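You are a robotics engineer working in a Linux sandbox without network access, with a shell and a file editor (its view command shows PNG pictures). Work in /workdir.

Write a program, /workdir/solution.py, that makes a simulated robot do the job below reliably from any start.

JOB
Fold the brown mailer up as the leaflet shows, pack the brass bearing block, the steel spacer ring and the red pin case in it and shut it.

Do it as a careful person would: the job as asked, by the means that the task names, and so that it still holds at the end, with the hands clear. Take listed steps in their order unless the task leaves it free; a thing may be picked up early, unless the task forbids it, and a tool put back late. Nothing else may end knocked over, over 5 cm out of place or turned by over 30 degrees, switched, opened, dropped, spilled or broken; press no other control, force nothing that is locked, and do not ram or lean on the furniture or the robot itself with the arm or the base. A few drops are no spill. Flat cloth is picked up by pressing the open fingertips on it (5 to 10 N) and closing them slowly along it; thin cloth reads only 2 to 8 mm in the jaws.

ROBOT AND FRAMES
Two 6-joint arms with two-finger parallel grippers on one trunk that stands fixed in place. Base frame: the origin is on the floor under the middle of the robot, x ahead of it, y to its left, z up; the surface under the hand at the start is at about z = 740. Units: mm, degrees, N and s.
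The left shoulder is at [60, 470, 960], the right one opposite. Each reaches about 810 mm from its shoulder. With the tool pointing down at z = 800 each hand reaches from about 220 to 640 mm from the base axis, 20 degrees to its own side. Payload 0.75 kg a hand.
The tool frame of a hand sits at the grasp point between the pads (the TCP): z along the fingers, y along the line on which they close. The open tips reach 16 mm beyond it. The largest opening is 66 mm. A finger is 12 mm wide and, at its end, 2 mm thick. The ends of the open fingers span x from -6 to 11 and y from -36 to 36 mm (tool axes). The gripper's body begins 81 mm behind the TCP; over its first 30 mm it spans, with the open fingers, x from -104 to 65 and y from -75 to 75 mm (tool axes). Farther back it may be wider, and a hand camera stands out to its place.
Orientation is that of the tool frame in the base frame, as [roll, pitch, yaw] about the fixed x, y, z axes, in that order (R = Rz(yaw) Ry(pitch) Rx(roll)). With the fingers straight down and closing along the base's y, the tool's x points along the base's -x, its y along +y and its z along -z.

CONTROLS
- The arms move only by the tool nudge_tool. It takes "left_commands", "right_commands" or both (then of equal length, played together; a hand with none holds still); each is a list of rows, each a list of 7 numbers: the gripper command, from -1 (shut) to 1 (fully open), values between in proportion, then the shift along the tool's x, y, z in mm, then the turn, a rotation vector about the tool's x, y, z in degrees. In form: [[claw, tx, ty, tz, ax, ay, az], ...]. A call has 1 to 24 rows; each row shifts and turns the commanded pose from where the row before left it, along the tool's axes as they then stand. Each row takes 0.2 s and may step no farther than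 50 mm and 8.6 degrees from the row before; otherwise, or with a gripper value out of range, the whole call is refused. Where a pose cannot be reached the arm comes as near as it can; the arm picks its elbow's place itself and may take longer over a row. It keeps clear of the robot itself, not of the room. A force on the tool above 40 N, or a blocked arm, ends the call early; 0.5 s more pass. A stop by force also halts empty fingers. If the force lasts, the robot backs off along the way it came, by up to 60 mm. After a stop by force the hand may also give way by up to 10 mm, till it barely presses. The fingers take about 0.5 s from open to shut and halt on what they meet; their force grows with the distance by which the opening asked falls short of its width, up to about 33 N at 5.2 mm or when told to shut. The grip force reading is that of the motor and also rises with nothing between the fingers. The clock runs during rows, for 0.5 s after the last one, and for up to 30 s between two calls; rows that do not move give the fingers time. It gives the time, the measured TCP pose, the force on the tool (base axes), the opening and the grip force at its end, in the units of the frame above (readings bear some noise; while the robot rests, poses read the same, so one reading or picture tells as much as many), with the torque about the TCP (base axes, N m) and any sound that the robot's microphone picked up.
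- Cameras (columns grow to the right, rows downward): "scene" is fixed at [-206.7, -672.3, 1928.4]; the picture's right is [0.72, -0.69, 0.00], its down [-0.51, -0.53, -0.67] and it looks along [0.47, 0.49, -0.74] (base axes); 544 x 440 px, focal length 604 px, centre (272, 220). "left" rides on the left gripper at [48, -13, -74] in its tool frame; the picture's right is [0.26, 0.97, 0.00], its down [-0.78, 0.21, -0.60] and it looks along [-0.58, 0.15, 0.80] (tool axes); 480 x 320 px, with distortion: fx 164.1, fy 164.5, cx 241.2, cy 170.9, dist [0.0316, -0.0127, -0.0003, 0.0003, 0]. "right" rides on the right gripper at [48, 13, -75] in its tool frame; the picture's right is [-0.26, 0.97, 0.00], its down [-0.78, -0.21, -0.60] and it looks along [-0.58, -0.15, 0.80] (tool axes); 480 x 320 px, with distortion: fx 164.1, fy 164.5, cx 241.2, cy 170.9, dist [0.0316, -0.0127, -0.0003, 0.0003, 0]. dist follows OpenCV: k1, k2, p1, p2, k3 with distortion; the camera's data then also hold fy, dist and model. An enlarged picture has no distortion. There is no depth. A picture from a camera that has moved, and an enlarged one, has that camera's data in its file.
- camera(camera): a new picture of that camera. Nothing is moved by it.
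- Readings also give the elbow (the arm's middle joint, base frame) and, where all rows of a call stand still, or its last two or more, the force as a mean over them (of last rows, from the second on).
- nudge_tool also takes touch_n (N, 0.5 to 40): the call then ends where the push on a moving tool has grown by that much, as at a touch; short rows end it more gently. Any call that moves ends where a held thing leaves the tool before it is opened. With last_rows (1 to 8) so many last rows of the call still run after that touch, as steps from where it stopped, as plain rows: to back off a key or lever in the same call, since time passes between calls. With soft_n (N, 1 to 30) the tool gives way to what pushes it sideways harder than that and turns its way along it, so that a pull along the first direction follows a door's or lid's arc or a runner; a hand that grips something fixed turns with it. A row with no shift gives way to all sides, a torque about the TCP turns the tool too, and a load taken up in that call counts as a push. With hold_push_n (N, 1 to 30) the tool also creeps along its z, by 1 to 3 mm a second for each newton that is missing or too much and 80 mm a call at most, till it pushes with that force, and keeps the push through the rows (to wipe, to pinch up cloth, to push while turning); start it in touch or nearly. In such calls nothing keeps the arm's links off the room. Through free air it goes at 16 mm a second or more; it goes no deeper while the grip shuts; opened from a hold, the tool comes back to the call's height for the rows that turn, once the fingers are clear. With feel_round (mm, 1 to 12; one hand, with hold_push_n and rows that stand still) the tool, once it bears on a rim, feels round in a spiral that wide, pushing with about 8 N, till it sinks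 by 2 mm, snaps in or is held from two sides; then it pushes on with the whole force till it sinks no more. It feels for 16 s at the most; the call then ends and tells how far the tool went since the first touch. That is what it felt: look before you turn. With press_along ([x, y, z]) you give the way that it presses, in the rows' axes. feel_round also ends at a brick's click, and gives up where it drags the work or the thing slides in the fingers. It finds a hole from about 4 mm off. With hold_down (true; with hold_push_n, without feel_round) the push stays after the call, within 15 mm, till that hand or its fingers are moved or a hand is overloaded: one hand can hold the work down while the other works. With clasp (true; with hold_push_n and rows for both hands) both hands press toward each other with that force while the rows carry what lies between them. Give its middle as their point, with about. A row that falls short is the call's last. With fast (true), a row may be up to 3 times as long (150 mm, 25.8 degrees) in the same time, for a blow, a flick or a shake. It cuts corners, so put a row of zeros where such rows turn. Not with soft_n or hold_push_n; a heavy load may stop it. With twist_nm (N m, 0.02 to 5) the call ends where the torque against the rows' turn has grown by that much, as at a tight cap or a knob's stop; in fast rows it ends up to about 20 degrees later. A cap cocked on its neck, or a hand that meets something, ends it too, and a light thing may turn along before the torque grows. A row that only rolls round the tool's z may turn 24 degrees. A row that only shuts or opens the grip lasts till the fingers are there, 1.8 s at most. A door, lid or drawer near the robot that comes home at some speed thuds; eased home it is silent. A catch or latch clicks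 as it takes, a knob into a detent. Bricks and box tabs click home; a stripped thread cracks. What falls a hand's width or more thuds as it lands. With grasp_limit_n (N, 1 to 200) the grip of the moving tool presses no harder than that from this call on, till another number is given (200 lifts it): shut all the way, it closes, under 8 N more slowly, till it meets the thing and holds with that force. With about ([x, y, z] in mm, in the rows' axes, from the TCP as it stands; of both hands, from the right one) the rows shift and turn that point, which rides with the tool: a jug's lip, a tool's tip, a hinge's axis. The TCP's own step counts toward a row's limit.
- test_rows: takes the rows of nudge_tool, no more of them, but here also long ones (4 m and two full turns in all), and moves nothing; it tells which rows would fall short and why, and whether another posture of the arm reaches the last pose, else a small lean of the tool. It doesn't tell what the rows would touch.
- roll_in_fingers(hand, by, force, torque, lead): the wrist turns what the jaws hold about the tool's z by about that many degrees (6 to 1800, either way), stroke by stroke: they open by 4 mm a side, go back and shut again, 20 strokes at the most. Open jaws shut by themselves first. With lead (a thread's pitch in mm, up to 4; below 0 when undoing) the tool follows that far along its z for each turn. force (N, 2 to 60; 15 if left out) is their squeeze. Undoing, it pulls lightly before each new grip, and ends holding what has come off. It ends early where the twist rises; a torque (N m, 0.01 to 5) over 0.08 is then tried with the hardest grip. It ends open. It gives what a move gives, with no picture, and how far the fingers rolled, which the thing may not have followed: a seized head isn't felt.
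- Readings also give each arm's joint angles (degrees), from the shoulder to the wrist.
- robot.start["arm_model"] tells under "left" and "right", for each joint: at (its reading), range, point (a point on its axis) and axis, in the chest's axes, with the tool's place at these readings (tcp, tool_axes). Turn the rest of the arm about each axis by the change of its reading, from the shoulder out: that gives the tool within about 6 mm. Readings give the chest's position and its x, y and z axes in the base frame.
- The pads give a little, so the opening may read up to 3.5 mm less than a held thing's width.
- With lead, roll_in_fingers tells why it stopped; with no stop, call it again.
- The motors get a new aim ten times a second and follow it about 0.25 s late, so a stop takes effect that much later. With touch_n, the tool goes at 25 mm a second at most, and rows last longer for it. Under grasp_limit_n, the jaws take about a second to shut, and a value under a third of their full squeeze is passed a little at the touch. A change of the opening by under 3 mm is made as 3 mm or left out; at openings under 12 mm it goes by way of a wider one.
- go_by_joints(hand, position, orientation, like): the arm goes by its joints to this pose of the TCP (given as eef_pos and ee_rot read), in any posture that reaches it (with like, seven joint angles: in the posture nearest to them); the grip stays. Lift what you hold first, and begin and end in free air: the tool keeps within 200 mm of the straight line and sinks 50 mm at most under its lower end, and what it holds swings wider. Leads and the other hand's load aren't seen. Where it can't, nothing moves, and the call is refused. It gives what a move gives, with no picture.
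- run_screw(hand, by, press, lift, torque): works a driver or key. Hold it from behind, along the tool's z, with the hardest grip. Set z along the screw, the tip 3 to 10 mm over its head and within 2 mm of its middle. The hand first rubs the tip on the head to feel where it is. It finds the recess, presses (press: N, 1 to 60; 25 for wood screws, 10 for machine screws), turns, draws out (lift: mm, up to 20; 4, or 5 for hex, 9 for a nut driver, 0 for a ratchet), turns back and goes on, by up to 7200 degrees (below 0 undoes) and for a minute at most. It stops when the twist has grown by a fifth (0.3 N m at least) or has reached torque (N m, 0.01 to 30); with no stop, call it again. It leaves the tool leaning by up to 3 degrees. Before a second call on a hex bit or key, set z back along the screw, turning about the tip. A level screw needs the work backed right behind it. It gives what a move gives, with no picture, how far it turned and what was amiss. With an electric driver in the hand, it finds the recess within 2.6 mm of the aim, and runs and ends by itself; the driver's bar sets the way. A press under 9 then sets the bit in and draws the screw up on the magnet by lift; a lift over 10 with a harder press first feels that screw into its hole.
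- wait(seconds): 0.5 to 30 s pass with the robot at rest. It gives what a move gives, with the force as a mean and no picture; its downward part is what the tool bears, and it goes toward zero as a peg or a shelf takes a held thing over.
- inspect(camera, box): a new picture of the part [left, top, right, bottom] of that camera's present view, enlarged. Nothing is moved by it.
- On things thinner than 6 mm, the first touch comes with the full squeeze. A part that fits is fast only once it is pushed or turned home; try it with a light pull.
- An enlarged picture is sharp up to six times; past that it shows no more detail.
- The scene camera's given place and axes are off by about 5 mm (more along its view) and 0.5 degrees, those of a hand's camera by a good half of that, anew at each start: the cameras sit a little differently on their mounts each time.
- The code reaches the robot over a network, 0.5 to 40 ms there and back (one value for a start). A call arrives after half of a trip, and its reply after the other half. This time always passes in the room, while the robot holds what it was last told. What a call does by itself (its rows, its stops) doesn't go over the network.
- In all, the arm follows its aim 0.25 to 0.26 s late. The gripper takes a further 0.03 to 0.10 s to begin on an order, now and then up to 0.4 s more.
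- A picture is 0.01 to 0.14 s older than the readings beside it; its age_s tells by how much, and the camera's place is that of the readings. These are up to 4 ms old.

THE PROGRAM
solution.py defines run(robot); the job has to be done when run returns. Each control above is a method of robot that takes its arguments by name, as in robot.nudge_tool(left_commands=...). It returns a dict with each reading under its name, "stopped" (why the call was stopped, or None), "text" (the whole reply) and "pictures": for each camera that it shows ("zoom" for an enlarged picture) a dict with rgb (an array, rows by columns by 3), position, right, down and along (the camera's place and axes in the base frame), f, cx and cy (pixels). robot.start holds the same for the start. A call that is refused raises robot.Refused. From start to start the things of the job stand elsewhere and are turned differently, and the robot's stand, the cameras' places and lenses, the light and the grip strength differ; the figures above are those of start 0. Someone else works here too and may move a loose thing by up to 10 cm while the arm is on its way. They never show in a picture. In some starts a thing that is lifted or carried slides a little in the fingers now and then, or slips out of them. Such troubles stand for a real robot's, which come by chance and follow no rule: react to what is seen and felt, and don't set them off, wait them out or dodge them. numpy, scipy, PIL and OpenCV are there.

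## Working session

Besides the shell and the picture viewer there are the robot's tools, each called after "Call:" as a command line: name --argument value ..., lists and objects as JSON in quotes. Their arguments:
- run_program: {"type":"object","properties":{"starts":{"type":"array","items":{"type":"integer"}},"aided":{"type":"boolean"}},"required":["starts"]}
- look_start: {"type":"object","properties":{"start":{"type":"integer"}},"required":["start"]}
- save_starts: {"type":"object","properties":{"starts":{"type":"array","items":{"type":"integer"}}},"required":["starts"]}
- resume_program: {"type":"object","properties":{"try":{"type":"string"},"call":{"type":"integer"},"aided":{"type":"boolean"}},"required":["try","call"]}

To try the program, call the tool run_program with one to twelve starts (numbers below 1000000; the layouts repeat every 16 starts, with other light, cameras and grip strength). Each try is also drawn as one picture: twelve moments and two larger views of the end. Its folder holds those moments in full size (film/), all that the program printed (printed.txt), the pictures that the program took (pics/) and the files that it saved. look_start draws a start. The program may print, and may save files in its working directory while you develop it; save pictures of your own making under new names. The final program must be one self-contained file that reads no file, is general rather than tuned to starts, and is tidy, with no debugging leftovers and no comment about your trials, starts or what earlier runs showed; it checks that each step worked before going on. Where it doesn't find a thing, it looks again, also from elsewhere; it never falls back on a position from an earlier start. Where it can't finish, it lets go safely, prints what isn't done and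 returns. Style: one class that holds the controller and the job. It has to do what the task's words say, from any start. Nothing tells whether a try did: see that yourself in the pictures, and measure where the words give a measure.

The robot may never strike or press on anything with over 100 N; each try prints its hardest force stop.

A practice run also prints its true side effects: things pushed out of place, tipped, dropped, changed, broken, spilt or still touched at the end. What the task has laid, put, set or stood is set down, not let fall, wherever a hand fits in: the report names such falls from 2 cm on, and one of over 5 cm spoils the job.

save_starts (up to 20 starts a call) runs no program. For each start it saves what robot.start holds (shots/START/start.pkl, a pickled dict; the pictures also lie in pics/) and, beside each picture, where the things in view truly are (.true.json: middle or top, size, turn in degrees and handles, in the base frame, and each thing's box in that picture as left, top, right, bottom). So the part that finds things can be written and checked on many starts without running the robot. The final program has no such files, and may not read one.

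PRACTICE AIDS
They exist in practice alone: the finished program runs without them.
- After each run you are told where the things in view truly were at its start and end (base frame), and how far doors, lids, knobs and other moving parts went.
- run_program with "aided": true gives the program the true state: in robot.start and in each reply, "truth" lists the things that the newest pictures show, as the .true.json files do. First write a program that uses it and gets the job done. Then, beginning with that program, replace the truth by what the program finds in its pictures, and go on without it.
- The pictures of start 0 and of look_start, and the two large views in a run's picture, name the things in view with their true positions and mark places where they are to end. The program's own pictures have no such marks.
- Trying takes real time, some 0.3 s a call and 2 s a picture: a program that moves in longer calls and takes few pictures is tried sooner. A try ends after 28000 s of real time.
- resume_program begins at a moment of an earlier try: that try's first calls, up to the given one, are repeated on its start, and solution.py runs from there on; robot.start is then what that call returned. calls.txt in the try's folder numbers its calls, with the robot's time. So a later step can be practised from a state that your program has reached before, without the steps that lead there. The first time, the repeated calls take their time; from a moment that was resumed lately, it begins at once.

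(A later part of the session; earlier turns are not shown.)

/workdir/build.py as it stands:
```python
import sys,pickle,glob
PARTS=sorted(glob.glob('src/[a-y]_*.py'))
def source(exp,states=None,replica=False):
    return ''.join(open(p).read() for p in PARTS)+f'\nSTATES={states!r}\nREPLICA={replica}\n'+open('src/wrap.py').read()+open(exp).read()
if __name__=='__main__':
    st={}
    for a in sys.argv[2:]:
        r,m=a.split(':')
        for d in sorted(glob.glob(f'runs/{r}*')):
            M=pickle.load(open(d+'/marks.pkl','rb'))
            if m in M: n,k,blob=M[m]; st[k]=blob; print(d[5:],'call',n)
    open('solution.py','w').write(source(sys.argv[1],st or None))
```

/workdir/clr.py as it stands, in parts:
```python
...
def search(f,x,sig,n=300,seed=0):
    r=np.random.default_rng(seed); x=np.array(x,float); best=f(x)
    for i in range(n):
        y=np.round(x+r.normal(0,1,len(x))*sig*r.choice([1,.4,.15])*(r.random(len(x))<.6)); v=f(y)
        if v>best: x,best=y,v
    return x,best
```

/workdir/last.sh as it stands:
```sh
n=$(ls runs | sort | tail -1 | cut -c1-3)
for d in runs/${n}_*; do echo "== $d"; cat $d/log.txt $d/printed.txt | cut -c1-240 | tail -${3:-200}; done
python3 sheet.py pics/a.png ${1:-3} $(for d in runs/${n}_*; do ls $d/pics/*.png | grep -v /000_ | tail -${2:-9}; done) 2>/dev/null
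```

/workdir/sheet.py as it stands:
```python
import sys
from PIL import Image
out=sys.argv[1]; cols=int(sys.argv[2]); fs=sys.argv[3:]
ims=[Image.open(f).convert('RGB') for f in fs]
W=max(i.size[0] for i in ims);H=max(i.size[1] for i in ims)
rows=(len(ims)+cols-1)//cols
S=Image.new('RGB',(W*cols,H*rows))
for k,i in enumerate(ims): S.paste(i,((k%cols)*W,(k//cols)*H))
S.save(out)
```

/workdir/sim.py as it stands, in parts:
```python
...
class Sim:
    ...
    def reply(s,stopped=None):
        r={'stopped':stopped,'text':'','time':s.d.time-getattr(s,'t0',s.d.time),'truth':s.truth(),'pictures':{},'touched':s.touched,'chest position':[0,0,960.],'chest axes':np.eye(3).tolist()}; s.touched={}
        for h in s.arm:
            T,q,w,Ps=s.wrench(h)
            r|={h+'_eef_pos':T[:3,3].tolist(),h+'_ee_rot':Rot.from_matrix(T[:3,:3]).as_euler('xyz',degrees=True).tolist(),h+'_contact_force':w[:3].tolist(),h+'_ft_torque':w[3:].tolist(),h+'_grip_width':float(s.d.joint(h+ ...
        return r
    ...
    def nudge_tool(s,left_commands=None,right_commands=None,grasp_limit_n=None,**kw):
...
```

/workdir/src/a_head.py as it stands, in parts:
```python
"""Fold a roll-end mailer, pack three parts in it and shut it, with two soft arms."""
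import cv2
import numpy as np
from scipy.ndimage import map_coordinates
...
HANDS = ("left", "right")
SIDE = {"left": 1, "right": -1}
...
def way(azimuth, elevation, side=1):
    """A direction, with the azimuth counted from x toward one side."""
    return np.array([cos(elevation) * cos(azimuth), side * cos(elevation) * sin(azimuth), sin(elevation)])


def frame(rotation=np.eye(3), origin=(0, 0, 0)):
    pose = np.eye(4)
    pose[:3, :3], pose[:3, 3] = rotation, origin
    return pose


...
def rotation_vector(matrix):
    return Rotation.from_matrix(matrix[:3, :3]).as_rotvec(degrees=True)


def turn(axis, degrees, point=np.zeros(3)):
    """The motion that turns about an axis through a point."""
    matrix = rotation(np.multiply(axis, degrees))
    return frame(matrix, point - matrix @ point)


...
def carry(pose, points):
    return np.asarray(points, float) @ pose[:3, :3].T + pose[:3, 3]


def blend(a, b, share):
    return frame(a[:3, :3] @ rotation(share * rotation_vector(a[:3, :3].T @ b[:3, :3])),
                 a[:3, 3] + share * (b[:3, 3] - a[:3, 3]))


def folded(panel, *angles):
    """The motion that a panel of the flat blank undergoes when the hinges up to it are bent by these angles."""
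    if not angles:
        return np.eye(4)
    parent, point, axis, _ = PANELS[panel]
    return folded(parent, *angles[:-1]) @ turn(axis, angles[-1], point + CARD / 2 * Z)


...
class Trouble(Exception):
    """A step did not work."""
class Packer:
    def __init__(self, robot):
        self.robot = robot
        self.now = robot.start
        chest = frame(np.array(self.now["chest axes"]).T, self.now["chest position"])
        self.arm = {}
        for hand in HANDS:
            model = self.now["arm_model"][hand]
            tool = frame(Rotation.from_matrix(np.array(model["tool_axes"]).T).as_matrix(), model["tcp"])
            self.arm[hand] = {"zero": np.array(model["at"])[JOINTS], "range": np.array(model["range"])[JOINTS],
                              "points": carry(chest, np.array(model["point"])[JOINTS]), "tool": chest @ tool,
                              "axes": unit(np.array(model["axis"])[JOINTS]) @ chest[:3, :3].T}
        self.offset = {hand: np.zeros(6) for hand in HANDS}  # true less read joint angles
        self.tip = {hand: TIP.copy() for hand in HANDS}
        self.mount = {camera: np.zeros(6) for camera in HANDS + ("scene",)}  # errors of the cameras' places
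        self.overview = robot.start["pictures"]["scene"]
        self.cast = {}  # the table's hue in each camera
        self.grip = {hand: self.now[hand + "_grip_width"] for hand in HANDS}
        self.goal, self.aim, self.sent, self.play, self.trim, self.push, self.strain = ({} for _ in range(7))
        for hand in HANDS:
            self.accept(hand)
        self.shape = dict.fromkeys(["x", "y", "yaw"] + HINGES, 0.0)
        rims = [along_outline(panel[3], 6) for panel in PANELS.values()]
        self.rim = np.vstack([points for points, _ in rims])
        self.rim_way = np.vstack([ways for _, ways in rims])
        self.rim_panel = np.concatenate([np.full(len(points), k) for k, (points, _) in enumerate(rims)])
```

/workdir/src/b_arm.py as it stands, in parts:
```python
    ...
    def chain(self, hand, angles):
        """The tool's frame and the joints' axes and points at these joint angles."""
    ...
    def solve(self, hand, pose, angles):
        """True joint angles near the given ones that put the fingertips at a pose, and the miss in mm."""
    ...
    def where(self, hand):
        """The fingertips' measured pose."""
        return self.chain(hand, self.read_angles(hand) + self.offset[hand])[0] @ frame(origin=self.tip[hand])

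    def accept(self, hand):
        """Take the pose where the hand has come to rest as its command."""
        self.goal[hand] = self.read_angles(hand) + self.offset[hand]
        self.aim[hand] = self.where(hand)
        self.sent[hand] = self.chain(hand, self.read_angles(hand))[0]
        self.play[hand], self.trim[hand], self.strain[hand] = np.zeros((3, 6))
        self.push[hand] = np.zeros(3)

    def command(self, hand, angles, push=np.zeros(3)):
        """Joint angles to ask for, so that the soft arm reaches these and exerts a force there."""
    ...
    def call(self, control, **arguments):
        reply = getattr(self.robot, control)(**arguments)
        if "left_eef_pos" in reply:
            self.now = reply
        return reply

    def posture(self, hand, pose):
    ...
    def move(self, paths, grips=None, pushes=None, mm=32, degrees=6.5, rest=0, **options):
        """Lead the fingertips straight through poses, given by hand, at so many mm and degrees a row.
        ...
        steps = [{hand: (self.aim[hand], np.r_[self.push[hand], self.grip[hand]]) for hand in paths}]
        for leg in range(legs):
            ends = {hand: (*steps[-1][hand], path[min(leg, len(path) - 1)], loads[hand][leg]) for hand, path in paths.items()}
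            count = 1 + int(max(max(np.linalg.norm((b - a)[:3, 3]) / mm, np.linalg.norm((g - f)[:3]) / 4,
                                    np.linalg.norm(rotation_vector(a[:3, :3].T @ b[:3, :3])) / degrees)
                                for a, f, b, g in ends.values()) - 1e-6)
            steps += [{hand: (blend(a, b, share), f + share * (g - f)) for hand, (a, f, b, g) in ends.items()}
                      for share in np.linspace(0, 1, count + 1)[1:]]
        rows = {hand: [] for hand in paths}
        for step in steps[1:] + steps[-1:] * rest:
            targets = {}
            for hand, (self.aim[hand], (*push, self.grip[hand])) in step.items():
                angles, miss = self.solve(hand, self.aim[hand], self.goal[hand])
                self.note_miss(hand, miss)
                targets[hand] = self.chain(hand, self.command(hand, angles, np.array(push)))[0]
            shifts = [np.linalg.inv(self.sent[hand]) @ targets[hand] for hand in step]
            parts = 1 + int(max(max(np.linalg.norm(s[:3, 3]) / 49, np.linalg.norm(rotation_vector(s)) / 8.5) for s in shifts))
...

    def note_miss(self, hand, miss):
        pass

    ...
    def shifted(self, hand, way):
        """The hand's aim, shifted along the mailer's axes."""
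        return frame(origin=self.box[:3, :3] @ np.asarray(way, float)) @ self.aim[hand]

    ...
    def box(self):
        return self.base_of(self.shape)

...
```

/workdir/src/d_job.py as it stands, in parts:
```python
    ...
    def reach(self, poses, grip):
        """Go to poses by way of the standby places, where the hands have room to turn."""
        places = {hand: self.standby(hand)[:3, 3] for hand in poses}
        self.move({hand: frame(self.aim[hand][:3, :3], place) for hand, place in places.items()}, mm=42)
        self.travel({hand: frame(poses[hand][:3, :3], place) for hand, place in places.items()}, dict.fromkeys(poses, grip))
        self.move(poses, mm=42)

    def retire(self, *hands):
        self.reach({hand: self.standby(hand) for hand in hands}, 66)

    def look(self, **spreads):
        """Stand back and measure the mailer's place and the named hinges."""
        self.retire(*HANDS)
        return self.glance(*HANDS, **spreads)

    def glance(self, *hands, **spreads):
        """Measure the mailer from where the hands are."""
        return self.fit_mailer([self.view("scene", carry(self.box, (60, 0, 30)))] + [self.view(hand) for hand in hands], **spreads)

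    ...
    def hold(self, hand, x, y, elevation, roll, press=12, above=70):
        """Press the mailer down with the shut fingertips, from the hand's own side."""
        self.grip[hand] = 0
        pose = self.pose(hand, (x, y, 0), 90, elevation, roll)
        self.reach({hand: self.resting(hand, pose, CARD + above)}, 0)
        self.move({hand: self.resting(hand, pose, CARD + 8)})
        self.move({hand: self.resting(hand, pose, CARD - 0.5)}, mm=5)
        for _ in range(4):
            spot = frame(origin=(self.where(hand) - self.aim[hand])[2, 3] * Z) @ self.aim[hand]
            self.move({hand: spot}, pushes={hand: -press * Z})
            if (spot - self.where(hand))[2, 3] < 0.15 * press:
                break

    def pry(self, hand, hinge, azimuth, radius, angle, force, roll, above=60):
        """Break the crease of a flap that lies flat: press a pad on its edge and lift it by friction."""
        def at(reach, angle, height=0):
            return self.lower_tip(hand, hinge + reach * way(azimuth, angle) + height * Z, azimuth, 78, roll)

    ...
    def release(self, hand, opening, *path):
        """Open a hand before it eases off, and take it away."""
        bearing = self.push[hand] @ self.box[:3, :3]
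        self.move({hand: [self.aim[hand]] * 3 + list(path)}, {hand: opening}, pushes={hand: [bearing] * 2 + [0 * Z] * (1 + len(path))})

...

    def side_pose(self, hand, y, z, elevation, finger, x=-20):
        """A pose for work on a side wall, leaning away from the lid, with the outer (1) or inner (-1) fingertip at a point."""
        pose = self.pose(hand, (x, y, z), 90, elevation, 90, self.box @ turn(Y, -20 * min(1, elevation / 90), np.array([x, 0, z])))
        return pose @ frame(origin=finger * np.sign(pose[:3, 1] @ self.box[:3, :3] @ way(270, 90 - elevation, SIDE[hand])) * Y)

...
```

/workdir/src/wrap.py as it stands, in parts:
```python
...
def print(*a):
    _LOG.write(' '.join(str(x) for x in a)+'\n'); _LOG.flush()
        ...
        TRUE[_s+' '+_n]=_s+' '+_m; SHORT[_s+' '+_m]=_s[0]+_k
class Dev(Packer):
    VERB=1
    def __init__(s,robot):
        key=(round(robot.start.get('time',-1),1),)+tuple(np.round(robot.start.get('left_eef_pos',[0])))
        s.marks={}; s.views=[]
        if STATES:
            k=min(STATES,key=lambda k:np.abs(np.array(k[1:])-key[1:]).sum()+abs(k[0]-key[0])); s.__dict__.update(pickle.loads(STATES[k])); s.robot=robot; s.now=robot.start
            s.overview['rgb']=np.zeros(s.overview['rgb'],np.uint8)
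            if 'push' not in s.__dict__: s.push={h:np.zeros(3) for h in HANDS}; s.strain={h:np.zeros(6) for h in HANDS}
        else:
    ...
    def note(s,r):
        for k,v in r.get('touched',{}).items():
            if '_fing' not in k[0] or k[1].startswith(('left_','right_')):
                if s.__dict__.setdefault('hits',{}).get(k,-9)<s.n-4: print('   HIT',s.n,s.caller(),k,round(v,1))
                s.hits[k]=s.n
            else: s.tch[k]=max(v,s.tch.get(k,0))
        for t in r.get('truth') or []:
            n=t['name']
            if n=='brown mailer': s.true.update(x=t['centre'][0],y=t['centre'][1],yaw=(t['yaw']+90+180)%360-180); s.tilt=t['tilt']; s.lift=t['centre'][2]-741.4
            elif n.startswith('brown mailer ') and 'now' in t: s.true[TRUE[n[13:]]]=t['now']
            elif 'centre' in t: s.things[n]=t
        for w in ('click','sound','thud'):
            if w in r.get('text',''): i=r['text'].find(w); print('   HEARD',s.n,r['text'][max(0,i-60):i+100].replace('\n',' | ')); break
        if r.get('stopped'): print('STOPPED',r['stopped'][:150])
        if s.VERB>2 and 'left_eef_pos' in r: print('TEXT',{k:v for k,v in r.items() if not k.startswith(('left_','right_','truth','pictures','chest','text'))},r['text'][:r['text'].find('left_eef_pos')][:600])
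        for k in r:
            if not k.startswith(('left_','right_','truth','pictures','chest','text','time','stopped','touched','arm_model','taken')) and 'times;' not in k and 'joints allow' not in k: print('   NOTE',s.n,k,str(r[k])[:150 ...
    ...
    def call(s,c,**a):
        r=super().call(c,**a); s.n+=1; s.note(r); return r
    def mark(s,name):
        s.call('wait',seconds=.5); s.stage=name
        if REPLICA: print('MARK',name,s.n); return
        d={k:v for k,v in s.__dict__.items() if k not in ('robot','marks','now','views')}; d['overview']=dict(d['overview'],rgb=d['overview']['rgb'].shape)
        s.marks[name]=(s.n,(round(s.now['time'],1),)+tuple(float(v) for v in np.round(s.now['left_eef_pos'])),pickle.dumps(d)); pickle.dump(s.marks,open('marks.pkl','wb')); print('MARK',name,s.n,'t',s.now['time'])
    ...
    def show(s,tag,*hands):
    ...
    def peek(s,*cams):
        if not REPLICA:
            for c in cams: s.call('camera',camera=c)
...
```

View /workdir/pics/a.png

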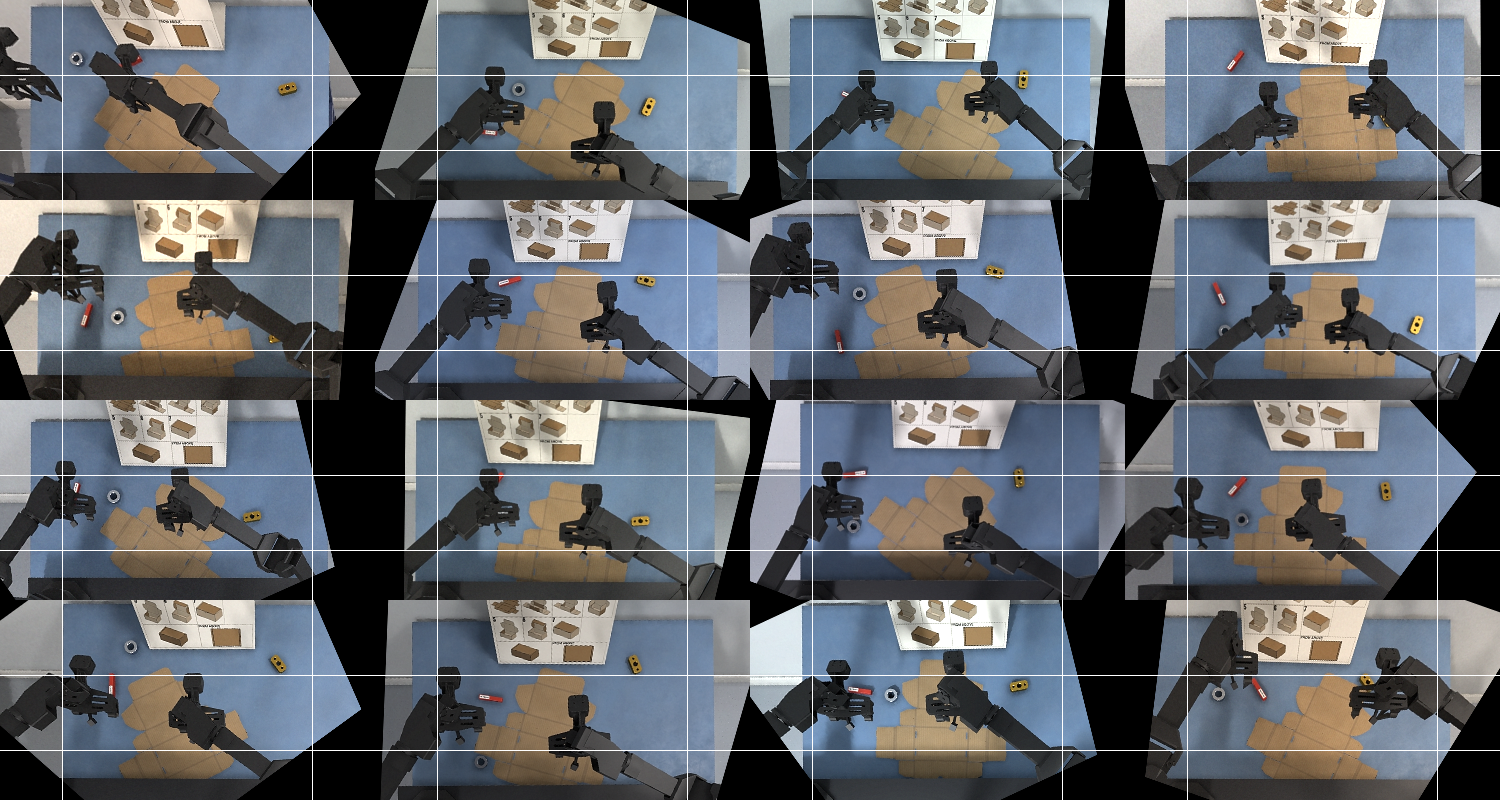

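```bash
cd /workdir; python3 - <<'E'
s=open('src/d_job.py').read()
i=s.index('    def side_pose(')
s=s[:i]+'''    def side_pose(self, hand, y, z, elevation, finger, x=-10):
        """A pose for work on a side wall, leaning away from the lid, with the outer (1) or inner (-1) fingertip at a point."""
        lean = turn(Y, -20 * min(1, elevation / 90), np.array([x, 0, z]))
        pose = self.pose(hand, (x, y, z), 90, elevation, 90, self.box @ lean)
        return pose @ frame(origin=finger * np.sign(pose[:3, 1] @ self.box[:3, :3] @ way(270, 90 - elevation, SIDE[hand])) * Y)

    def raise_side(self, hand):
        """Lift a side flap by its end and stand it up against the ears."""
        def on_arc(angle, radius):
            return self.side_pose(hand, *carry(folded("left outer", angle), (0, 108.3 + radius, -1))[1:], 38, 34)

        self.pry(hand, np.array([-20, 108.3, 0]), 90, 151, 36, 5, 90)
        self.move({hand: [self.side_pose(hand, 290, 70, 55, 34), self.side_pose(hand, 285, 30, 38, 34)]})
        self.glance(hand, **{hand + " outer": 8, hand + " top": 4})
        self.move({hand: [self.side_pose(hand, y, z, 38, 34) for y, z in ((272, 6), (255, 4.5), (226, 4.5))]}, mm=10)
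        self.show('scoop', hand)
        self.move({hand: [on_arc(angle, 118) for angle in (20, 40, 60, 80, 100)]}, mm=16)
        self.show('up', hand)
        self.call("wait", seconds=3)
        self.move({hand: [on_arc(75, 118), on_arc(50, 120), on_arc(30, 130), on_arc(25, 195)]})
        self.shape[hand + " outer"] = 48

    def bend_side(self, hand):
        """Push the side flap up again and bend its inner wall level across the ears."""
        def on_inner(outer, fold, radius, elevation, off=2):
            point = carry(folded("left inner", outer, min(fold, 90), max(fold - 90, 0)), (0, 188.1 + radius, -off))
            return self.side_pose(hand, *point[1:], elevation, -34)

        outer, fold = self.shape[hand + " outer"], self.shape[hand + " top"] + self.shape[hand + " inner"]
        self.move({hand: [on_inner(outer, fold, 110, 50, 25), on_inner(outer, fold, 35, 50, 22)]}, {hand: 66})
        self.move({hand: [on_inner((outer + 92) / 2, fold, 30, 52), on_inner(92, fold + 10, 26, 60),
                          on_inner(92, 50, 23, 72), on_inner(92, 80, 22, 84)]}, mm=14)
        self.shape.update({hand + " outer": 90, hand + " top": 42, hand + " inner": 38, hand + " front ear": 90, hand + " back ear": 90})
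        self.peek('scene'); self.show('flat', hand)

    def close_side(self, hand):
        """Roll the inner wall down with one finger while the other backs the outer wall, and work its tabs into their slots.

        With the double wall squeezed, tilting the hand inward draws the inner wall down.
        """
        roll = ((83, 70, 84, 50), (84, 60, 84, 42), (85, 48, 86, 35), (87, 36, 90, 30), (93, 27, 95, 24))
        clicks = self.clicks
        self.move({hand: [self.side_pose(hand, y, z, elevation, -opening / 2) for y, z, elevation, opening in roll]},
                  {hand: [step[3] for step in roll]}, mm=5, grasp_limit_n=200)
        self.peek('scene'); self.show('rolled', hand)
        self.move({hand: self.side_pose(hand, 106, 27, 95, 0)}, {hand: 0}, mm=2, rest=4)
        self.peek('scene'); self.show('squeezed', hand)
        for _ in range(3):
            self.move({hand: [self.side_pose(hand, 107, 27, 99, 0), self.side_pose(hand, 113, 27, 108, 0)]},
                      pushes={hand: -5 * Z}, degrees=2)
            self.peek('scene'); self.show('sheared', hand)
            if self.clicks > clicks:
                break
            self.move({hand: self.side_pose(hand, 105, 27, 86, 0)}, degrees=3)
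        else:
            raise Trouble(f"the {hand} tabs did not click home")
        self.move({}, {hand: 45}, rest=1)
        self.move({hand: [self.side_pose(hand, 105, 40, 92, 0), self.side_pose(hand, 105, 110, 88, 0)]})
        self.shape.update({f"{hand} {name}": 90 for name in ("outer", "top", "inner", "front ear", "back ear")}, front=88, back=90)

    def clamp_side(self, hand):
        """Pinch a finished side wall and bear down on it."""
        self.reach({hand: self.side_pose(hand, 105, 110, 88, 0)}, 45)
        self.move({hand: self.side_pose(hand, 105, 40, 90, 0)})
        self.move({}, {hand: 0}, rest=3, grasp_limit_n=200)
        self.move({hand: self.where(hand)}, pushes={hand: -10 * Z})

    def seat_sides(self):
        """Press both side walls down, so that their tabs go all the way in."""
        def poses(y, z):
            return {hand: self.pose(hand, (-10, y, z), 90, 35, 90) for hand in HANDS}

        self.reach(poses(100, 105), 0)
        self.move(poses(100, 79), mm=8)
        self.move(poses(100, 75), pushes=dict.fromkeys(HANDS, -13 * Z), rest=2)
        self.peek('scene'); self.show('seat', *HANDS)
        self.move({hand: [poses(100, 78)[hand], poses(110, 115)[hand]] for hand in HANDS})
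'''
open('src/d_job.py','w').write(s)
s=open('src/b_arm.py').read()
s=s.replace('''            self.now = reply
''','''            self.now = reply
        self.clicks += str(reply.get("heard")).count("click")
''')
open('src/b_arm.py','w').write(s)
s=open('src/a_head.py').read()
s=s.replace('''        self.cast = {}  # the''','''        self.clicks = 0
        self.cast = {}  # the''')
open('src/a_head.py','w').write(s)
s=open('src/wrap.py').read()
s=s.replace('''class Dev(Packer):
    VERB=1''','''class Dev(Packer):
    VERB=1; clicks=0''')
s=s.replace('''        for w in ('click','sound','thud'):
            if w in r.get('text',''): i=r['text'].find(w); print('   HEARD',s.n,r['text'][max(0,i-60):i+100].replace('\\n',' | ')); break
''','')
open('src/wrap.py','w').write(s)
E
cat > dev/x4.py <<'E'
def experiment(b):
    b.peek('scene')
    b.clamp_side('left'); b.retire('right'); b.glance('right')
    b.raise_side('right'); b.glance('right',**{'right outer':10,'right top':8}); b.bend_side('right'); b.mark('I'); b.close_side('right')
    b.release('left',40,b.shifted('left',80*Z))
    b.look(front=3,back=3); b.seat_sides(); b.look(front=3,back=3); b.show('all'); b.mark('J')
E
python3 build.py dev/x4.py 039:H
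```

```text
039_start0 call 292
```

Call:
resume_program --try "039_start0" --call 292 --aided true

```text
start 0: the program ran to its end; ended at 513 s after 45 calls; force stops 0; side effects: none; picture: runs/040_start0/film.png
truly, at the start (base frame, mm): brown mailer middle [324.0, 143.0, 741.0], turned -124.0 degrees; brass bearing block middle [541.0, -389.0, 748.0], turned 105.0 degrees; brown mailer inside top [327.0, 141.0, 743.0], turned -124.0 degrees; steel spacer ring middle [658.0, 450.0, 748.0], turned 159.0 degrees; red pin case middle [645.0, 238.0, 749.0], turned -63.0 degrees; brown mailer right back ear middle [331.0, -26.0, 741.0], turned to 0.0 degrees (shut 90.0, open 0.0); brown mailer right lid wing middle [423.0, -76.0, 741.0], turned to 0.0 degrees (shut 90.0, open 0.0); brown mailer right outer wall middle [242.0, 23.0, 741.0], turned to -0.0 degrees (shut 90.0, open 0.0); brown mailer back wall middle [409.0, 85.0, 741.0], turned to -0.0 degrees (shut 90.0, open 0.0); brown mailer right wall top middle [219.0, -9.0, 741.0], turned to 0.0 degrees (shut 90.0, open 0.0); brown mailer lid middle [492.0, 28.0, 741.0], turned to -0.0 degrees (shut 90.0, open 0.0); brown mailer right inner wall middle [197.0, -42.0, 741.0], turned to 0.0 degrees (shut 90.0, open 0.0); brown mailer left front ear middle [316.0, 312.0, 741.0], turned to -0.0 degrees (shut 90.0, open 0.0); brown mailer left outer wall middle [406.0, 263.0, 741.0], turned to 0.0 degrees (shut 90.0, open 0.0); brown mailer left wall top middle [428.0, 296.0, 741.0], turned to 0.0 degrees (shut 90.0, open 0.0); brown mailer left inner wall middle [450.0, 328.0, 741.0], turned to 0.0 degrees (shut 90.0, open 0.0)
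truly, at the end (base frame, mm): brown mailer middle [442.0, -4.0, 741.0], turned -91.0 degrees; brass bearing block middle [541.0, -389.0, 748.0], turned 105.0 degrees; brown mailer inside top [446.0, -4.0, 743.0], turned -91.0 degrees; steel spacer ring middle [658.0, 450.0, 748.0], turned 159.0 degrees; red pin case middle [645.0, 238.0, 749.0], turned -63.0 degrees; brown mailer left outer wall middle [443.0, 105.0, 778.0], turned to 89.6 degrees (shut 90.0, open 0.0); brown mailer left inner wall middle [443.0, 98.0, 778.0], turned to 85.9 degrees (shut 90.0, open 0.0); brown mailer left wall top middle [443.0, 102.0, 814.0], turned to 93.5 degrees (shut 90.0, open 0.0); brown mailer left front ear middle [406.0, 102.0, 777.0], turned to 89.6 degrees (shut 90.0, open 0.0); brown mailer left back ear middle [480.0, 101.0, 777.0], turned to 89.6 degrees (shut 90.0, open 0.0); brown mailer right wall top middle [440.0, -109.0, 815.0], turned to 80.0 degrees (shut 90.0, open 0.0); brown mailer right lid wing middle [508.0, -129.0, 880.0], turned to 0.1 degrees (shut 90.0, open 0.0); brown mailer right inner wall middle [440.0, -105.0, 780.0], turned to 99.4 degrees (shut 90.0, open 0.0); brown mailer right outer wall middle [440.0, -112.0, 778.0], turned to 89.7 degrees (shut 90.0, open 0.0); brown mailer right front ear middle [403.0, -108.0, 777.0], turned to 89.6 degrees (shut 90.0, open 0.0); brown mailer right back ear middle [477.0, -109.0, 777.0], turned to 89.6 degrees (shut 90.0, open 0.0)
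truly, parts that move: brown mailer right back ear turns from 90 (shut) to 0 (open) degrees: 0 at the start, 0 to 90 on the way, 89.6 at the end; brown mailer right lid wing turns from 90 (shut) to 0 (open) degrees: 0 at the start, 0 to 0.1 on the way, 0.1 at the end; brown mailer right outer wall turns from 90 (shut) to 0 (open) degrees: -0 at the start, -0 to 90.4 on the way, 89.7 at the end; brown mailer back wall turns from 90 (shut) to 0 (open) degrees: -0 at the start, -0 to 90.2 on the way, 87.3 at the end; brown mailer right wall top turns from 90 (shut) to 0 (open) degrees: 0 at the start, 0 to 98 on the way, 80 at the end; brown mailer lid turns from 90 (shut) to 0 (open) degrees: -0 at the start, -0 to 2.6 on the way, 1.3 at the end; brown mailer right inner wall turns from 90 (shut) to 0 (open) degrees: 0 at the start, -0.2 to 116.2 on the way, 99.4 at the end; brown mailer left front ear turns from 90 (shut) to 0 (open) degrees: -0 at the start, -0 to 89.9 on the way, 89.6 at the end
```

```bash
cd /workdir; bash last.sh 2 4
```

```text
== runs/040_start0
304 fit x 444(+4~0) y -2(+2~0) yaw -1(-0~0)
309 edge      l[-9 104 38] e[0.7 -1.  0.6] f[-4 9 16] g8 r[-21 -229  6] e[-0.8 -4.6 -1.2] f[-5 -13  0] g66 box(-4,-2,0) lI86
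311 pried     l[-9 103 37] e[0.2 -1.8 0.3] f[3 1 17] g8 r[-26 -184  96] e[-6.3 11.6 0.9] f[1 -1 -4] g66 box(-2,-2,0) rT5
315 fit x 445(+3~0) y -3(+1~0) yaw -1(+0~0) rO 2(+2~1) rT 1(-4~2)
316 scoop     r[-13 -206  32] e[1.1 -1.2 0.6] f[-6 -3 3] g66 box(-3,-1,-0) rO3 rT10 rI4
317 up        r[-14 -72 145] e[0.2 -2.6 0.5] f[-7 -6 2] g66 box(-3,-1,-0) rfe90 rO90 rT15 rI7
321 fit x 445(+3~0) y -4(+0~0) yaw -0(+1~0) rO 46(-44~1) rT 9(+1~1)
324 flat      r[-3 -113  84] e[5.6 -1.1 5.9] f[-4 -7 5] g66 box(-3,-0,-1) B87 rbe90 rT58 rI14
MARK I 325 t 497.1
327 rolled    r[-10 -98 35] e[0.4 7.4 6.6] f[-4 -4 5] g24 box(-3,-0,-1) rT98 rI64
329 squeezed  r[-10 -97 34] e[-0.1 8.7 7.4] f[-4 -3 8] g20 box(-3,-1,-1) rT88 rI77
331 sheared   r[-10 -107  34] e[0.3 6.3 7.5] f[-7 -10 15] g17 box(-3,-0,-1) rT74 rI106
   NOTE 333 heard click, click
334 sheared   r[-9 -106  33] e[0.7 6.8 5.7] f[-6 -9 12] g17 box(-3,-0,-1) rT80 rI100
   NOTE 337 left hand out of reach, approached as far as the arm can row 1 (row 1: the arm can't take that pose from this posture; short by 0.0 mm and 4.0 degrees)
Traceback (most recent call last):
  File "solution.py", line 958, in run
    try: experiment(b)
         ~~~~~~~~~~^^^
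  File "solution.py", line 966, in experiment
    b.release('left',40,b.shifted('left',80*Z))
    ~~~~~~~~~^^^^^^^^^^^^^^^^^^^^^^^^^^^^^^^^^^
  File "solution.py", line 777, in release
    self.move({hand: [self.aim[hand]] * 3 + list(path)}, {hand: opening}, pushes={hand: [bearing] * 2 + [0 * Z] * (1 + len(path))})
    ~~~~~~~~~^^^^^^^^^^^^^^^^^^^^^^^^^^^^^^^^^^^^^^^^^^^^^^^^^^^^^^^^^^^^^^^^^^^^^^^^^^^^^^^^^^^^^^^^^^^^^^^^^^^^^^^^^^^^^^^^^^^^^^
  File "solution.py", line 291, in move
    raise Trouble(f"a move was stopped: {stop}")
<run_path>.Trouble: a move was stopped: row 1 (row 1: the arm can't take that pose from this posture; short by 0.0 mm and 4.0 degrees)

time 513.4
```

```bash
cd /workdir; tail -14 runs/040_start0/calls.txt | cut -c1-700; sed -n 296,312p runs/040_start0/calls.txt | cut -c1-300
```

```text
324 496.1 s camera
325 497.1 s wait
326 500.5 s nudge_tool
327 500.5 s camera
328 502.0 s nudge_tool
329 502.0 s camera
330 504.0 s nudge_tool
331 504.0 s camera
332 506.2 s nudge_tool
333 509.1 s nudge_tool
334 509.1 s camera
335 510.2 s nudge_tool
336 512.0 s nudge_tool
337 513.4 s nudge_tool
296 454.6 s nudge_tool
297 455.8 s nudge_tool
298 457.3 s nudge_tool
299 458.4 s nudge_tool
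300 459.4 s nudge_tool
301 460.5 s nudge_tool
302 461.2 s nudge_tool
303 461.2 s inspect
304 461.3 s camera
305 462.1 s nudge_tool
306 465.4 s nudge_tool
307 466.8 s nudge_tool
308 467.7 s nudge_tool
309 470.0 s nudge_tool
310 475.4 s nudge_tool
311 476.1 s nudge_tool
312 477.3 s nudge_tool
```

View /workdir/runs/040_start0/film.png

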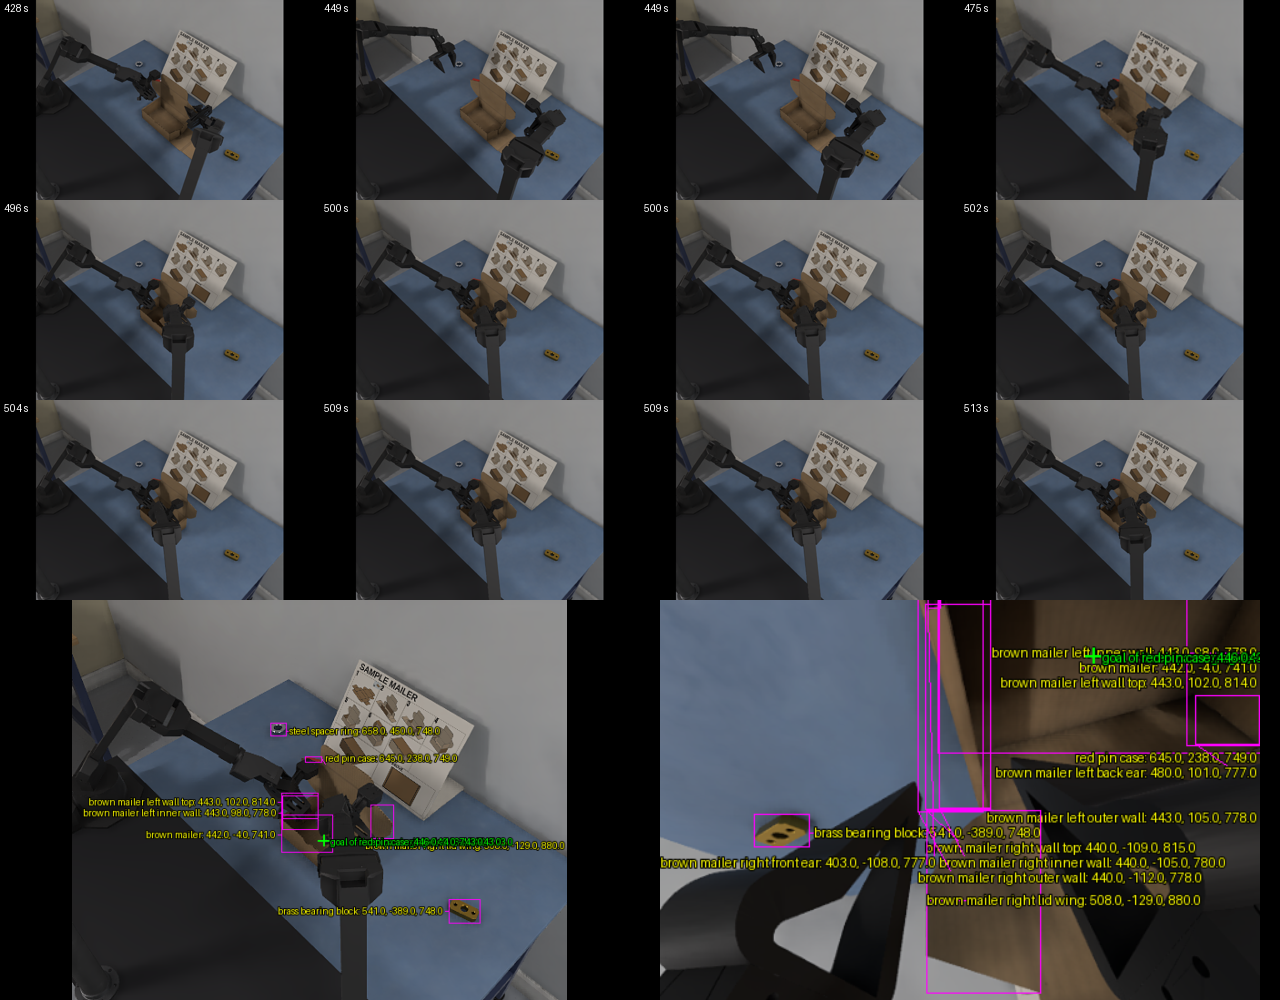

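```bash
cd /workdir; python3 - <<'E'
s=open('src/b_arm.py').read()
i=s.index("        rows = {hand: [] for hand in paths}"); j=s.index("    def note_miss")
s=s[:i]+'''        steps, stumbles = steps[1:] + steps[-1:] * rest, 0
        while steps:
            rows, owners = {hand: [] for hand in paths}, []
            for k, step in enumerate(steps):
                if len(owners) > 21:
                    break
                for hand, part in self.rows_for(step).items():
                    rows[hand] += part
                owners += [k] * len(part)
            for first in range(0, len(owners), 24):
                reply = self.call("nudge_tool", **{h + "_commands": rows[h][first:first + 24] for h in rows}, **options)
                stop = reply["stopped"] or next((reply[key] for key in reply if "out of reach" in key), None)
                if stop:
                    break
            if stop:
                for hand in rows:
                    self.accept(hand)
                row, stumbles = re.search(r"row (\\d+)", stop), stumbles + 1
                if stumbles > 2 or not row or not re.search("held thing|take that pose", stop):
                    raise Trouble(f"a move was stopped: {stop}")
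            steps = steps[owners[first + int(row[1]) - 1] if stop else owners[-1] + 1:]

    def rows_for(self, step):
        """The rows that bring each hand to a pose, with a force and an opening."""
        targets, rows = {}, {hand: [] for hand in step}
        for hand, (self.aim[hand], (*push, self.grip[hand])) in step.items():
            angles, miss = self.solve(hand, self.aim[hand], self.goal[hand])
            self.note_miss(hand, miss)
            targets[hand] = self.chain(hand, self.command(hand, angles, np.array(push)))[0]
        shifts = [np.linalg.inv(self.sent[hand]) @ targets[hand] for hand in step]
        parts = 1 + int(max(max(np.linalg.norm(s[:3, 3]) / 49, np.linalg.norm(rotation_vector(s)) / 8.5) for s in shifts))
        for hand, target in targets.items():
            for part in range(parts, 0, -1):
                pose = blend(self.sent[hand], target, 1 / part)
                shift = np.linalg.inv(self.sent[hand]) @ pose
                self.sent[hand] = pose
                claw = float(np.clip(self.grip[hand] / 33 - 1, -1, 1))
                rows[hand].append([claw, *shift[:3, 3].tolist(), *rotation_vector(shift).tolist()])
        return rows

'''+s[j:]
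open('src/b_arm.py','w').write(s)
s=open('src/a_head.py').read()
s=s.replace('import cv2\n','import re\n\nimport cv2\n')
open('src/a_head.py','w').write(s)
s=open('src/d_job.py').read()
s=s.replace("(87, 36, 90, 30), (93, 27, 95, 24))","(87, 36, 93, 31), (93, 27, 101, 27))")
s=s.replace("self.side_pose(hand, 106, 27, 95, 0)}, {hand: 0}, mm=2, rest=4)","self.side_pose(hand, 108, 27, 102, 0)}, {hand: 0}, mm=2, rest=4)")
s=s.replace('''        for _ in range(3):
            self.move({hand: [self.side_pose(hand, 107, 27, 99, 0), self.side_pose(hand, 113, 27, 108, 0)]},
                      pushes={hand: -5 * Z}, degrees=2)
            self.peek('scene'); self.show('sheared', hand)
            if self.clicks > clicks:
                break
            self.move({hand: self.side_pose(hand, 105, 27, 86, 0)}, degrees=3)
        else:
''','''        for _ in range(4):
            if self.clicks > clicks:
                break
            self.move({hand: self.side_pose(hand, 104, 27, 86, 0)}, degrees=3)
            self.peek('scene'); self.show('back', hand)
            self.move({hand: [self.side_pose(hand, 107, 27, 99, 0), self.side_pose(hand, 113, 27, 108, 0)]},
                      pushes={hand: -5 * Z}, degrees=2)
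            self.peek('scene'); self.show('sheared', hand)
        if self.clicks == clicks:
''')
open('src/d_job.py','w').write(s)
E
cat > dev/x4.py <<'E'
def experiment(b):
    b.peek('scene'); b.VERB=2
    b.close_side('right'); b.retire('right'); b.show('x','left')
    b.release('left',40,b.shifted('left',80*Z))
    b.look(front=3,back=3); b.seat_sides(); b.look(front=3,back=3); b.show('all'); b.VERB=1; b.mark('J')
E
python3 build.py dev/x4.py 040:I
```

```text
040_start0 call 325
```

Call:
resume_program --try "040_start0" --call 325 --aided true

```text
start 0: the program ran to its end; ended at 542 s after 36 calls; force stops 0; side effects: none; picture: runs/041_start0/film.png
truly, at the start (base frame, mm): brown mailer middle [324.0, 143.0, 741.0], turned -124.0 degrees; brass bearing block middle [541.0, -389.0, 748.0], turned 105.0 degrees; brown mailer inside top [327.0, 141.0, 743.0], turned -124.0 degrees; steel spacer ring middle [658.0, 450.0, 748.0], turned 159.0 degrees; red pin case middle [645.0, 238.0, 749.0], turned -63.0 degrees; brown mailer right back ear middle [331.0, -26.0, 741.0], turned to 0.0 degrees (shut 90.0, open 0.0); brown mailer right lid wing middle [423.0, -76.0, 741.0], turned to 0.0 degrees (shut 90.0, open 0.0); brown mailer right outer wall middle [242.0, 23.0, 741.0], turned to -0.0 degrees (shut 90.0, open 0.0); brown mailer back wall middle [409.0, 85.0, 741.0], turned to -0.0 degrees (shut 90.0, open 0.0); brown mailer right wall top middle [219.0, -9.0, 741.0], turned to 0.0 degrees (shut 90.0, open 0.0); brown mailer lid middle [492.0, 28.0, 741.0], turned to -0.0 degrees (shut 90.0, open 0.0); brown mailer right inner wall middle [197.0, -42.0, 741.0], turned to 0.0 degrees (shut 90.0, open 0.0); brown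 mailer left front ear middle [316.0, 312.0, 741.0], turned to -0.0 degrees (shut 90.0, open 0.0); brown mailer left outer wall middle [406.0, 263.0, 741.0], turned to 0.0 degrees (shut 90.0, open 0.0); brown mailer left wall top middle [428.0, 296.0, 741.0], turned to 0.0 degrees (shut 90.0, open 0.0); brown mailer left inner wall middle [450.0, 328.0, 741.0], turned to 0.0 degrees (shut 90.0, open 0.0)
truly, at the end (base frame, mm): brown mailer middle [439.0, -5.0, 741.0], turned -89.0 degrees; brass bearing block middle [541.0, -389.0, 748.0], turned 105.0 degrees; brown mailer inside top [443.0, -5.0, 743.0], turned -89.0 degrees; steel spacer ring middle [658.0, 450.0, 748.0], turned 159.0 degrees; red pin case middle [645.0, 238.0, 749.0], turned -63.0 degrees; brown mailer right lid wing middle [509.0, -129.0, 880.0], turned to 0.1 degrees (shut 90.0, open 0.0); brown mailer left lid wing middle [502.0, 120.0, 880.0], turned to 7.9 degrees (shut 90.0, open 0.0); brown mailer right wall top middle [440.0, -111.0, 814.0], turned to 91.3 degrees (shut 90.0, open 0.0); brown mailer left wall top middle [438.0, 100.0, 814.0], turned to 93.1 degrees (shut 90.0, open 0.0); brown mailer left outer wall middle [438.0, 103.0, 778.0], turned to 89.6 degrees (shut 90.0, open 0.0); brown mailer right outer wall middle [441.0, -114.0, 778.0], turned to 89.6 degrees (shut 90.0, open 0.0); brown mailer right inner wall middle [440.0, -107.0, 778.0], turned to 88.2 degrees (shut 90.0, open 0.0); brown mailer left inner wall middle [438.0, 96.0, 778.0], turned to 86.3 degrees (shut 90.0, open 0.0); brown mailer tuck flap middle [508.0, -5.0, 977.0], turned to 0.0 degrees (shut 90.0, open 0.0); brown mailer lid middle [507.0, -5.0, 879.0], turned to 0.6 degrees (shut 90.0, open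 0.0); brown mailer back wall middle [506.0, -5.0, 778.0], turned to 89.1 degrees (shut 90.0, open 0.0)
truly, parts that move: brown mailer right back ear turns from 90 (shut) to 0 (open) degrees: 0 at the start, 0 to 92.6 on the way, 89.6 at the end; brown mailer right lid wing turns from 90 (shut) to 0 (open) degrees: 0 at the start, 0 to 0.1 on the way, 0.1 at the end; brown mailer right outer wall turns from 90 (shut) to 0 (open) degrees: -0 at the start, -0 to 90.4 on the way, 89.6 at the end; brown mailer back wall turns from 90 (shut) to 0 (open) degrees: -0 at the start, -0 to 90.2 on the way, 89.1 at the end; brown mailer right wall top turns from 90 (shut) to 0 (open) degrees: 0 at the start, 0 to 98.1 on the way, 91.3 at the end; brown mailer lid turns from 90 (shut) to 0 (open) degrees: -0 at the start, -0 to 1.5 on the way, 0.6 at the end; brown mailer right inner wall turns from 90 (shut) to 0 (open) degrees: 0 at the start, -0.2 to 113.5 on the way, 88.2 at the end; brown mailer left front ear turns from 90 (shut) to 0 (open) degrees: -0 at the start, -0 to 89.9 on the way, 89.6 at the end
```

```bash
cd /workdir; bash last.sh 2 4
```

```text
== runs/041_start0
328 rolled    r[-10 -99 36] e[0.9 7.7 6.5] f[-5 -4 4] g27 q[52 43 80 -24 57 70] box(-3,-0,-1) rT98 rI64
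330 squeezed  r[-10 -99 37] e[-0.  9.3 10.5] f[-7 -9 10] g21 q[52 43 79 -25 58 70] box(-3,-0,-1) rfe93 rbe93 rT81 rI86
332 back      r[-10 -101  37] e[-0.3 2.6 9.7] f[2 6 3] g9 q[48 36 93 -17 38 63] box(-3,-0,-1) rfe90 rbe90 rT66 rI114
   NOTE 333 heard click, click
334 sheared   r[-9 -106  34] e[1.1 6.9 7.1] f[-6 -10 15] g17 q[53 46 74 -26 66 70] box(-3,-0,-1) rT80 rI100
339 x         l[-8 106 37] e[0.8 -0.7 0.1] f[0 0 17] g8 q[51 39 87 -24 44 67] box(-3,-0,-1) B89
   NOTE 340 left hand out of reach, approached as far as the arm can row 1 (row 1: the arm can't take that pose from this posture; short by 0.0 mm and 4.0 degrees)
347 fit x 443(+4~0) y -1(+2~0) yaw 1(-0~0) F 91(+2~0) B 89(+0~0)
353 seat      l[-10 107 73] e[-0.1 6.6 -1.9] f[-7 7 35] g0 q[28 36 106 86 48 -43] r[-9 -100  76] e[0.8 0.4 1.2] f[-1 2 22] g0 q[26 36 103 85 49 -39] box(-4,-3,0) lT93 rT90 rI89
360 fit x 443(+4~0) y -4(+1~0) yaw 0(-1~0) F 91(+2~0) B 89(+0~0)
360 all       box(-4,-1,1) F89 B89 lfe90 lbe90 lw8 lO90 lT93 lI86 rfe90 rbe90 rO90 rT91 rI88
MARK J 361 t 542.1
time 542.1
```

```bash
cd /workdir
cat > solution.py <<'E'
def run(robot):
    def t(r): 
        x=r['text']; i=x.find('left_eef_pos'); print(x[:i if i>0 else 500][:700].replace('\n',' | '), r.get('left_eef_pos'), r.get('left_ee_rot'), r.get('left_contact_force'))
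    t(robot.start)
    for c in (-1,0.2):
        t(robot.test_rows(left_commands=[[c,0,0,0,0,0,0]]*2))
        t(robot.test_rows(left_commands=[[c,0,0,-1,0,0,0]]*2))
    t(robot.nudge_tool(left_commands=[[-1,0,0,0,0,0,0]]))
    t(robot.nudge_tool(left_commands=[[-1,0,0,-.3,0,0,0]]))
    t(robot.nudge_tool(left_commands=[[.2,0,0,0,0,0,0]]))
    t(robot.nudge_tool(left_commands=[[.2,0,0,0,0,0,0],[.2,0,0,-5,0,0,0]]))
    t(robot.nudge_tool(left_commands=[[.2,0,0,-30,0,0,0]]))
E
```

```text
(no output)
```

Call:
resume_program --try "041_start0" --call 339 --aided true

```text
start 0: the program ran to its end; ended at 520 s after 9 calls; force stops 0; side effects: none; picture: runs/042_start0/film.png
truly, at the start (base frame, mm): brown mailer middle [324.0, 143.0, 741.0], turned -124.0 degrees; brass bearing block middle [541.0, -389.0, 748.0], turned 105.0 degrees; brown mailer inside top [327.0, 141.0, 743.0], turned -124.0 degrees; steel spacer ring middle [658.0, 450.0, 748.0], turned 159.0 degrees; red pin case middle [645.0, 238.0, 749.0], turned -63.0 degrees; brown mailer right back ear middle [331.0, -26.0, 741.0], turned to 0.0 degrees (shut 90.0, open 0.0); brown mailer right lid wing middle [423.0, -76.0, 741.0], turned to 0.0 degrees (shut 90.0, open 0.0); brown mailer right outer wall middle [242.0, 23.0, 741.0], turned to -0.0 degrees (shut 90.0, open 0.0); brown mailer back wall middle [409.0, 85.0, 741.0], turned to -0.0 degrees (shut 90.0, open 0.0); brown mailer right wall top middle [219.0, -9.0, 741.0], turned to 0.0 degrees (shut 90.0, open 0.0); brown mailer lid middle [492.0, 28.0, 741.0], turned to -0.0 degrees (shut 90.0, open 0.0); brown mailer right inner wall middle [197.0, -42.0, 741.0], turned to 0.0 degrees (shut 90.0, open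 0.0); brown mailer left front ear middle [316.0, 312.0, 741.0], turned to -0.0 degrees (shut 90.0, open 0.0); brown mailer left outer wall middle [406.0, 263.0, 741.0], turned to 0.0 degrees (shut 90.0, open 0.0); brown mailer left wall top middle [428.0, 296.0, 741.0], turned to 0.0 degrees (shut 90.0, open 0.0); brown mailer left inner wall middle [450.0, 328.0, 741.0], turned to 0.0 degrees (shut 90.0, open 0.0)
truly, at the end (base frame, mm): brown mailer middle [441.0, -1.0, 741.0], turned -90.0 degrees; brass bearing block middle [541.0, -389.0, 748.0], turned 105.0 degrees; brown mailer inside top [445.0, -1.0, 743.0], turned -90.0 degrees; steel spacer ring middle [658.0, 450.0, 748.0], turned 159.0 degrees; red pin case middle [645.0, 238.0, 749.0], turned -63.0 degrees; brown mailer left front ear middle [404.0, 104.0, 777.0], turned to 89.6 degrees (shut 90.0, open 0.0); brown mailer left outer wall middle [441.0, 108.0, 778.0], turned to 89.6 degrees (shut 90.0, open 0.0); brown mailer left wall top middle [441.0, 104.0, 814.0], turned to 93.5 degrees (shut 90.0, open 0.0); brown mailer left inner wall middle [441.0, 100.0, 778.0], turned to 85.9 degrees (shut 90.0, open 0.0); brown mailer front wall middle [373.0, -1.0, 778.0], turned to 89.0 degrees (shut 90.0, open 0.0); brown mailer left lid wing middle [506.0, 123.0, 880.0], turned to 7.9 degrees (shut 90.0, open 0.0); brown mailer back wall middle [508.0, -1.0, 778.0], turned to 89.0 degrees (shut 90.0, open 0.0); brown mailer lid middle [509.0, -1.0, 879.0], turned to 0.8 degrees (shut 90.0, open 0.0); brown mailer right lid wing middle [508.0, -126.0, 880.0], turned to 0.1 degrees (shut 90.0, open 0.0); brown mailer right inner wall middle [440.0, -102.0, 780.0], turned to 98.9 degrees (shut 90.0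, open 0.0); brown mailer right wall top middle [440.0, -106.0, 815.0], turned to 80.5 degrees (shut 90.0, open 0.0)
truly, parts that move: brown mailer right back ear turns from 90 (shut) to 0 (open) degrees: 0 at the start, 0 to 92.6 on the way, 89.6 at the end; brown mailer right lid wing turns from 90 (shut) to 0 (open) degrees: 0 at the start, 0 to 0.1 on the way, 0.1 at the end; brown mailer right outer wall turns from 90 (shut) to 0 (open) degrees: -0 at the start, -0 to 90.4 on the way, 89.7 at the end; brown mailer back wall turns from 90 (shut) to 0 (open) degrees: -0 at the start, -0 to 89 on the way, 89 at the end; brown mailer right wall top turns from 90 (shut) to 0 (open) degrees: 0 at the start, 0 to 98.1 on the way, 80.5 at the end; brown mailer lid turns from 90 (shut) to 0 (open) degrees: -0 at the start, -0 to 0.9 on the way, 0.8 at the end; brown mailer right inner wall turns from 90 (shut) to 0 (open) degrees: 0 at the start, 0 to 113.5 on the way, 98.9 at the end; brown mailer left front ear turns from 90 (shut) to 0 (open) degrees: -0 at the start, -0 to 89.6 on the way, 89.6 at the end
time: 515.8 |  [431.5, 98.4, 794.2] [179.3, 21.1, 179.8] [0.0, 0.0, 17.3]
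every row is in reach None None None
every row is in reach None None None
every row is in reach None None None
every row is in reach None None None
time: 516.6 |  [431.5, 98.4, 794.2] [179.3, 21.1, 179.8] [-0.3, -0.7, 17.5]
time: 517.4 |  [431.5, 98.4, 794.2] [179.3, 21.1, 179.8] [-0.4, 0.0, 17.6]
time: 518.7 |  [431.5, 98.6, 794.4] [179.2, 21.2, 179.8] [0.3, 0.7, -0.2]
time: 519.6 |  [422.2, 110.4, 775.4] [179.3, 21.3, -180.0] [3.8, -2.7, -0.7]
time: 520.4 |  [411.7, 111.9, 795.6] [178.9, 21.1, -179.9] [6.6, -7.2, -5.0]
```

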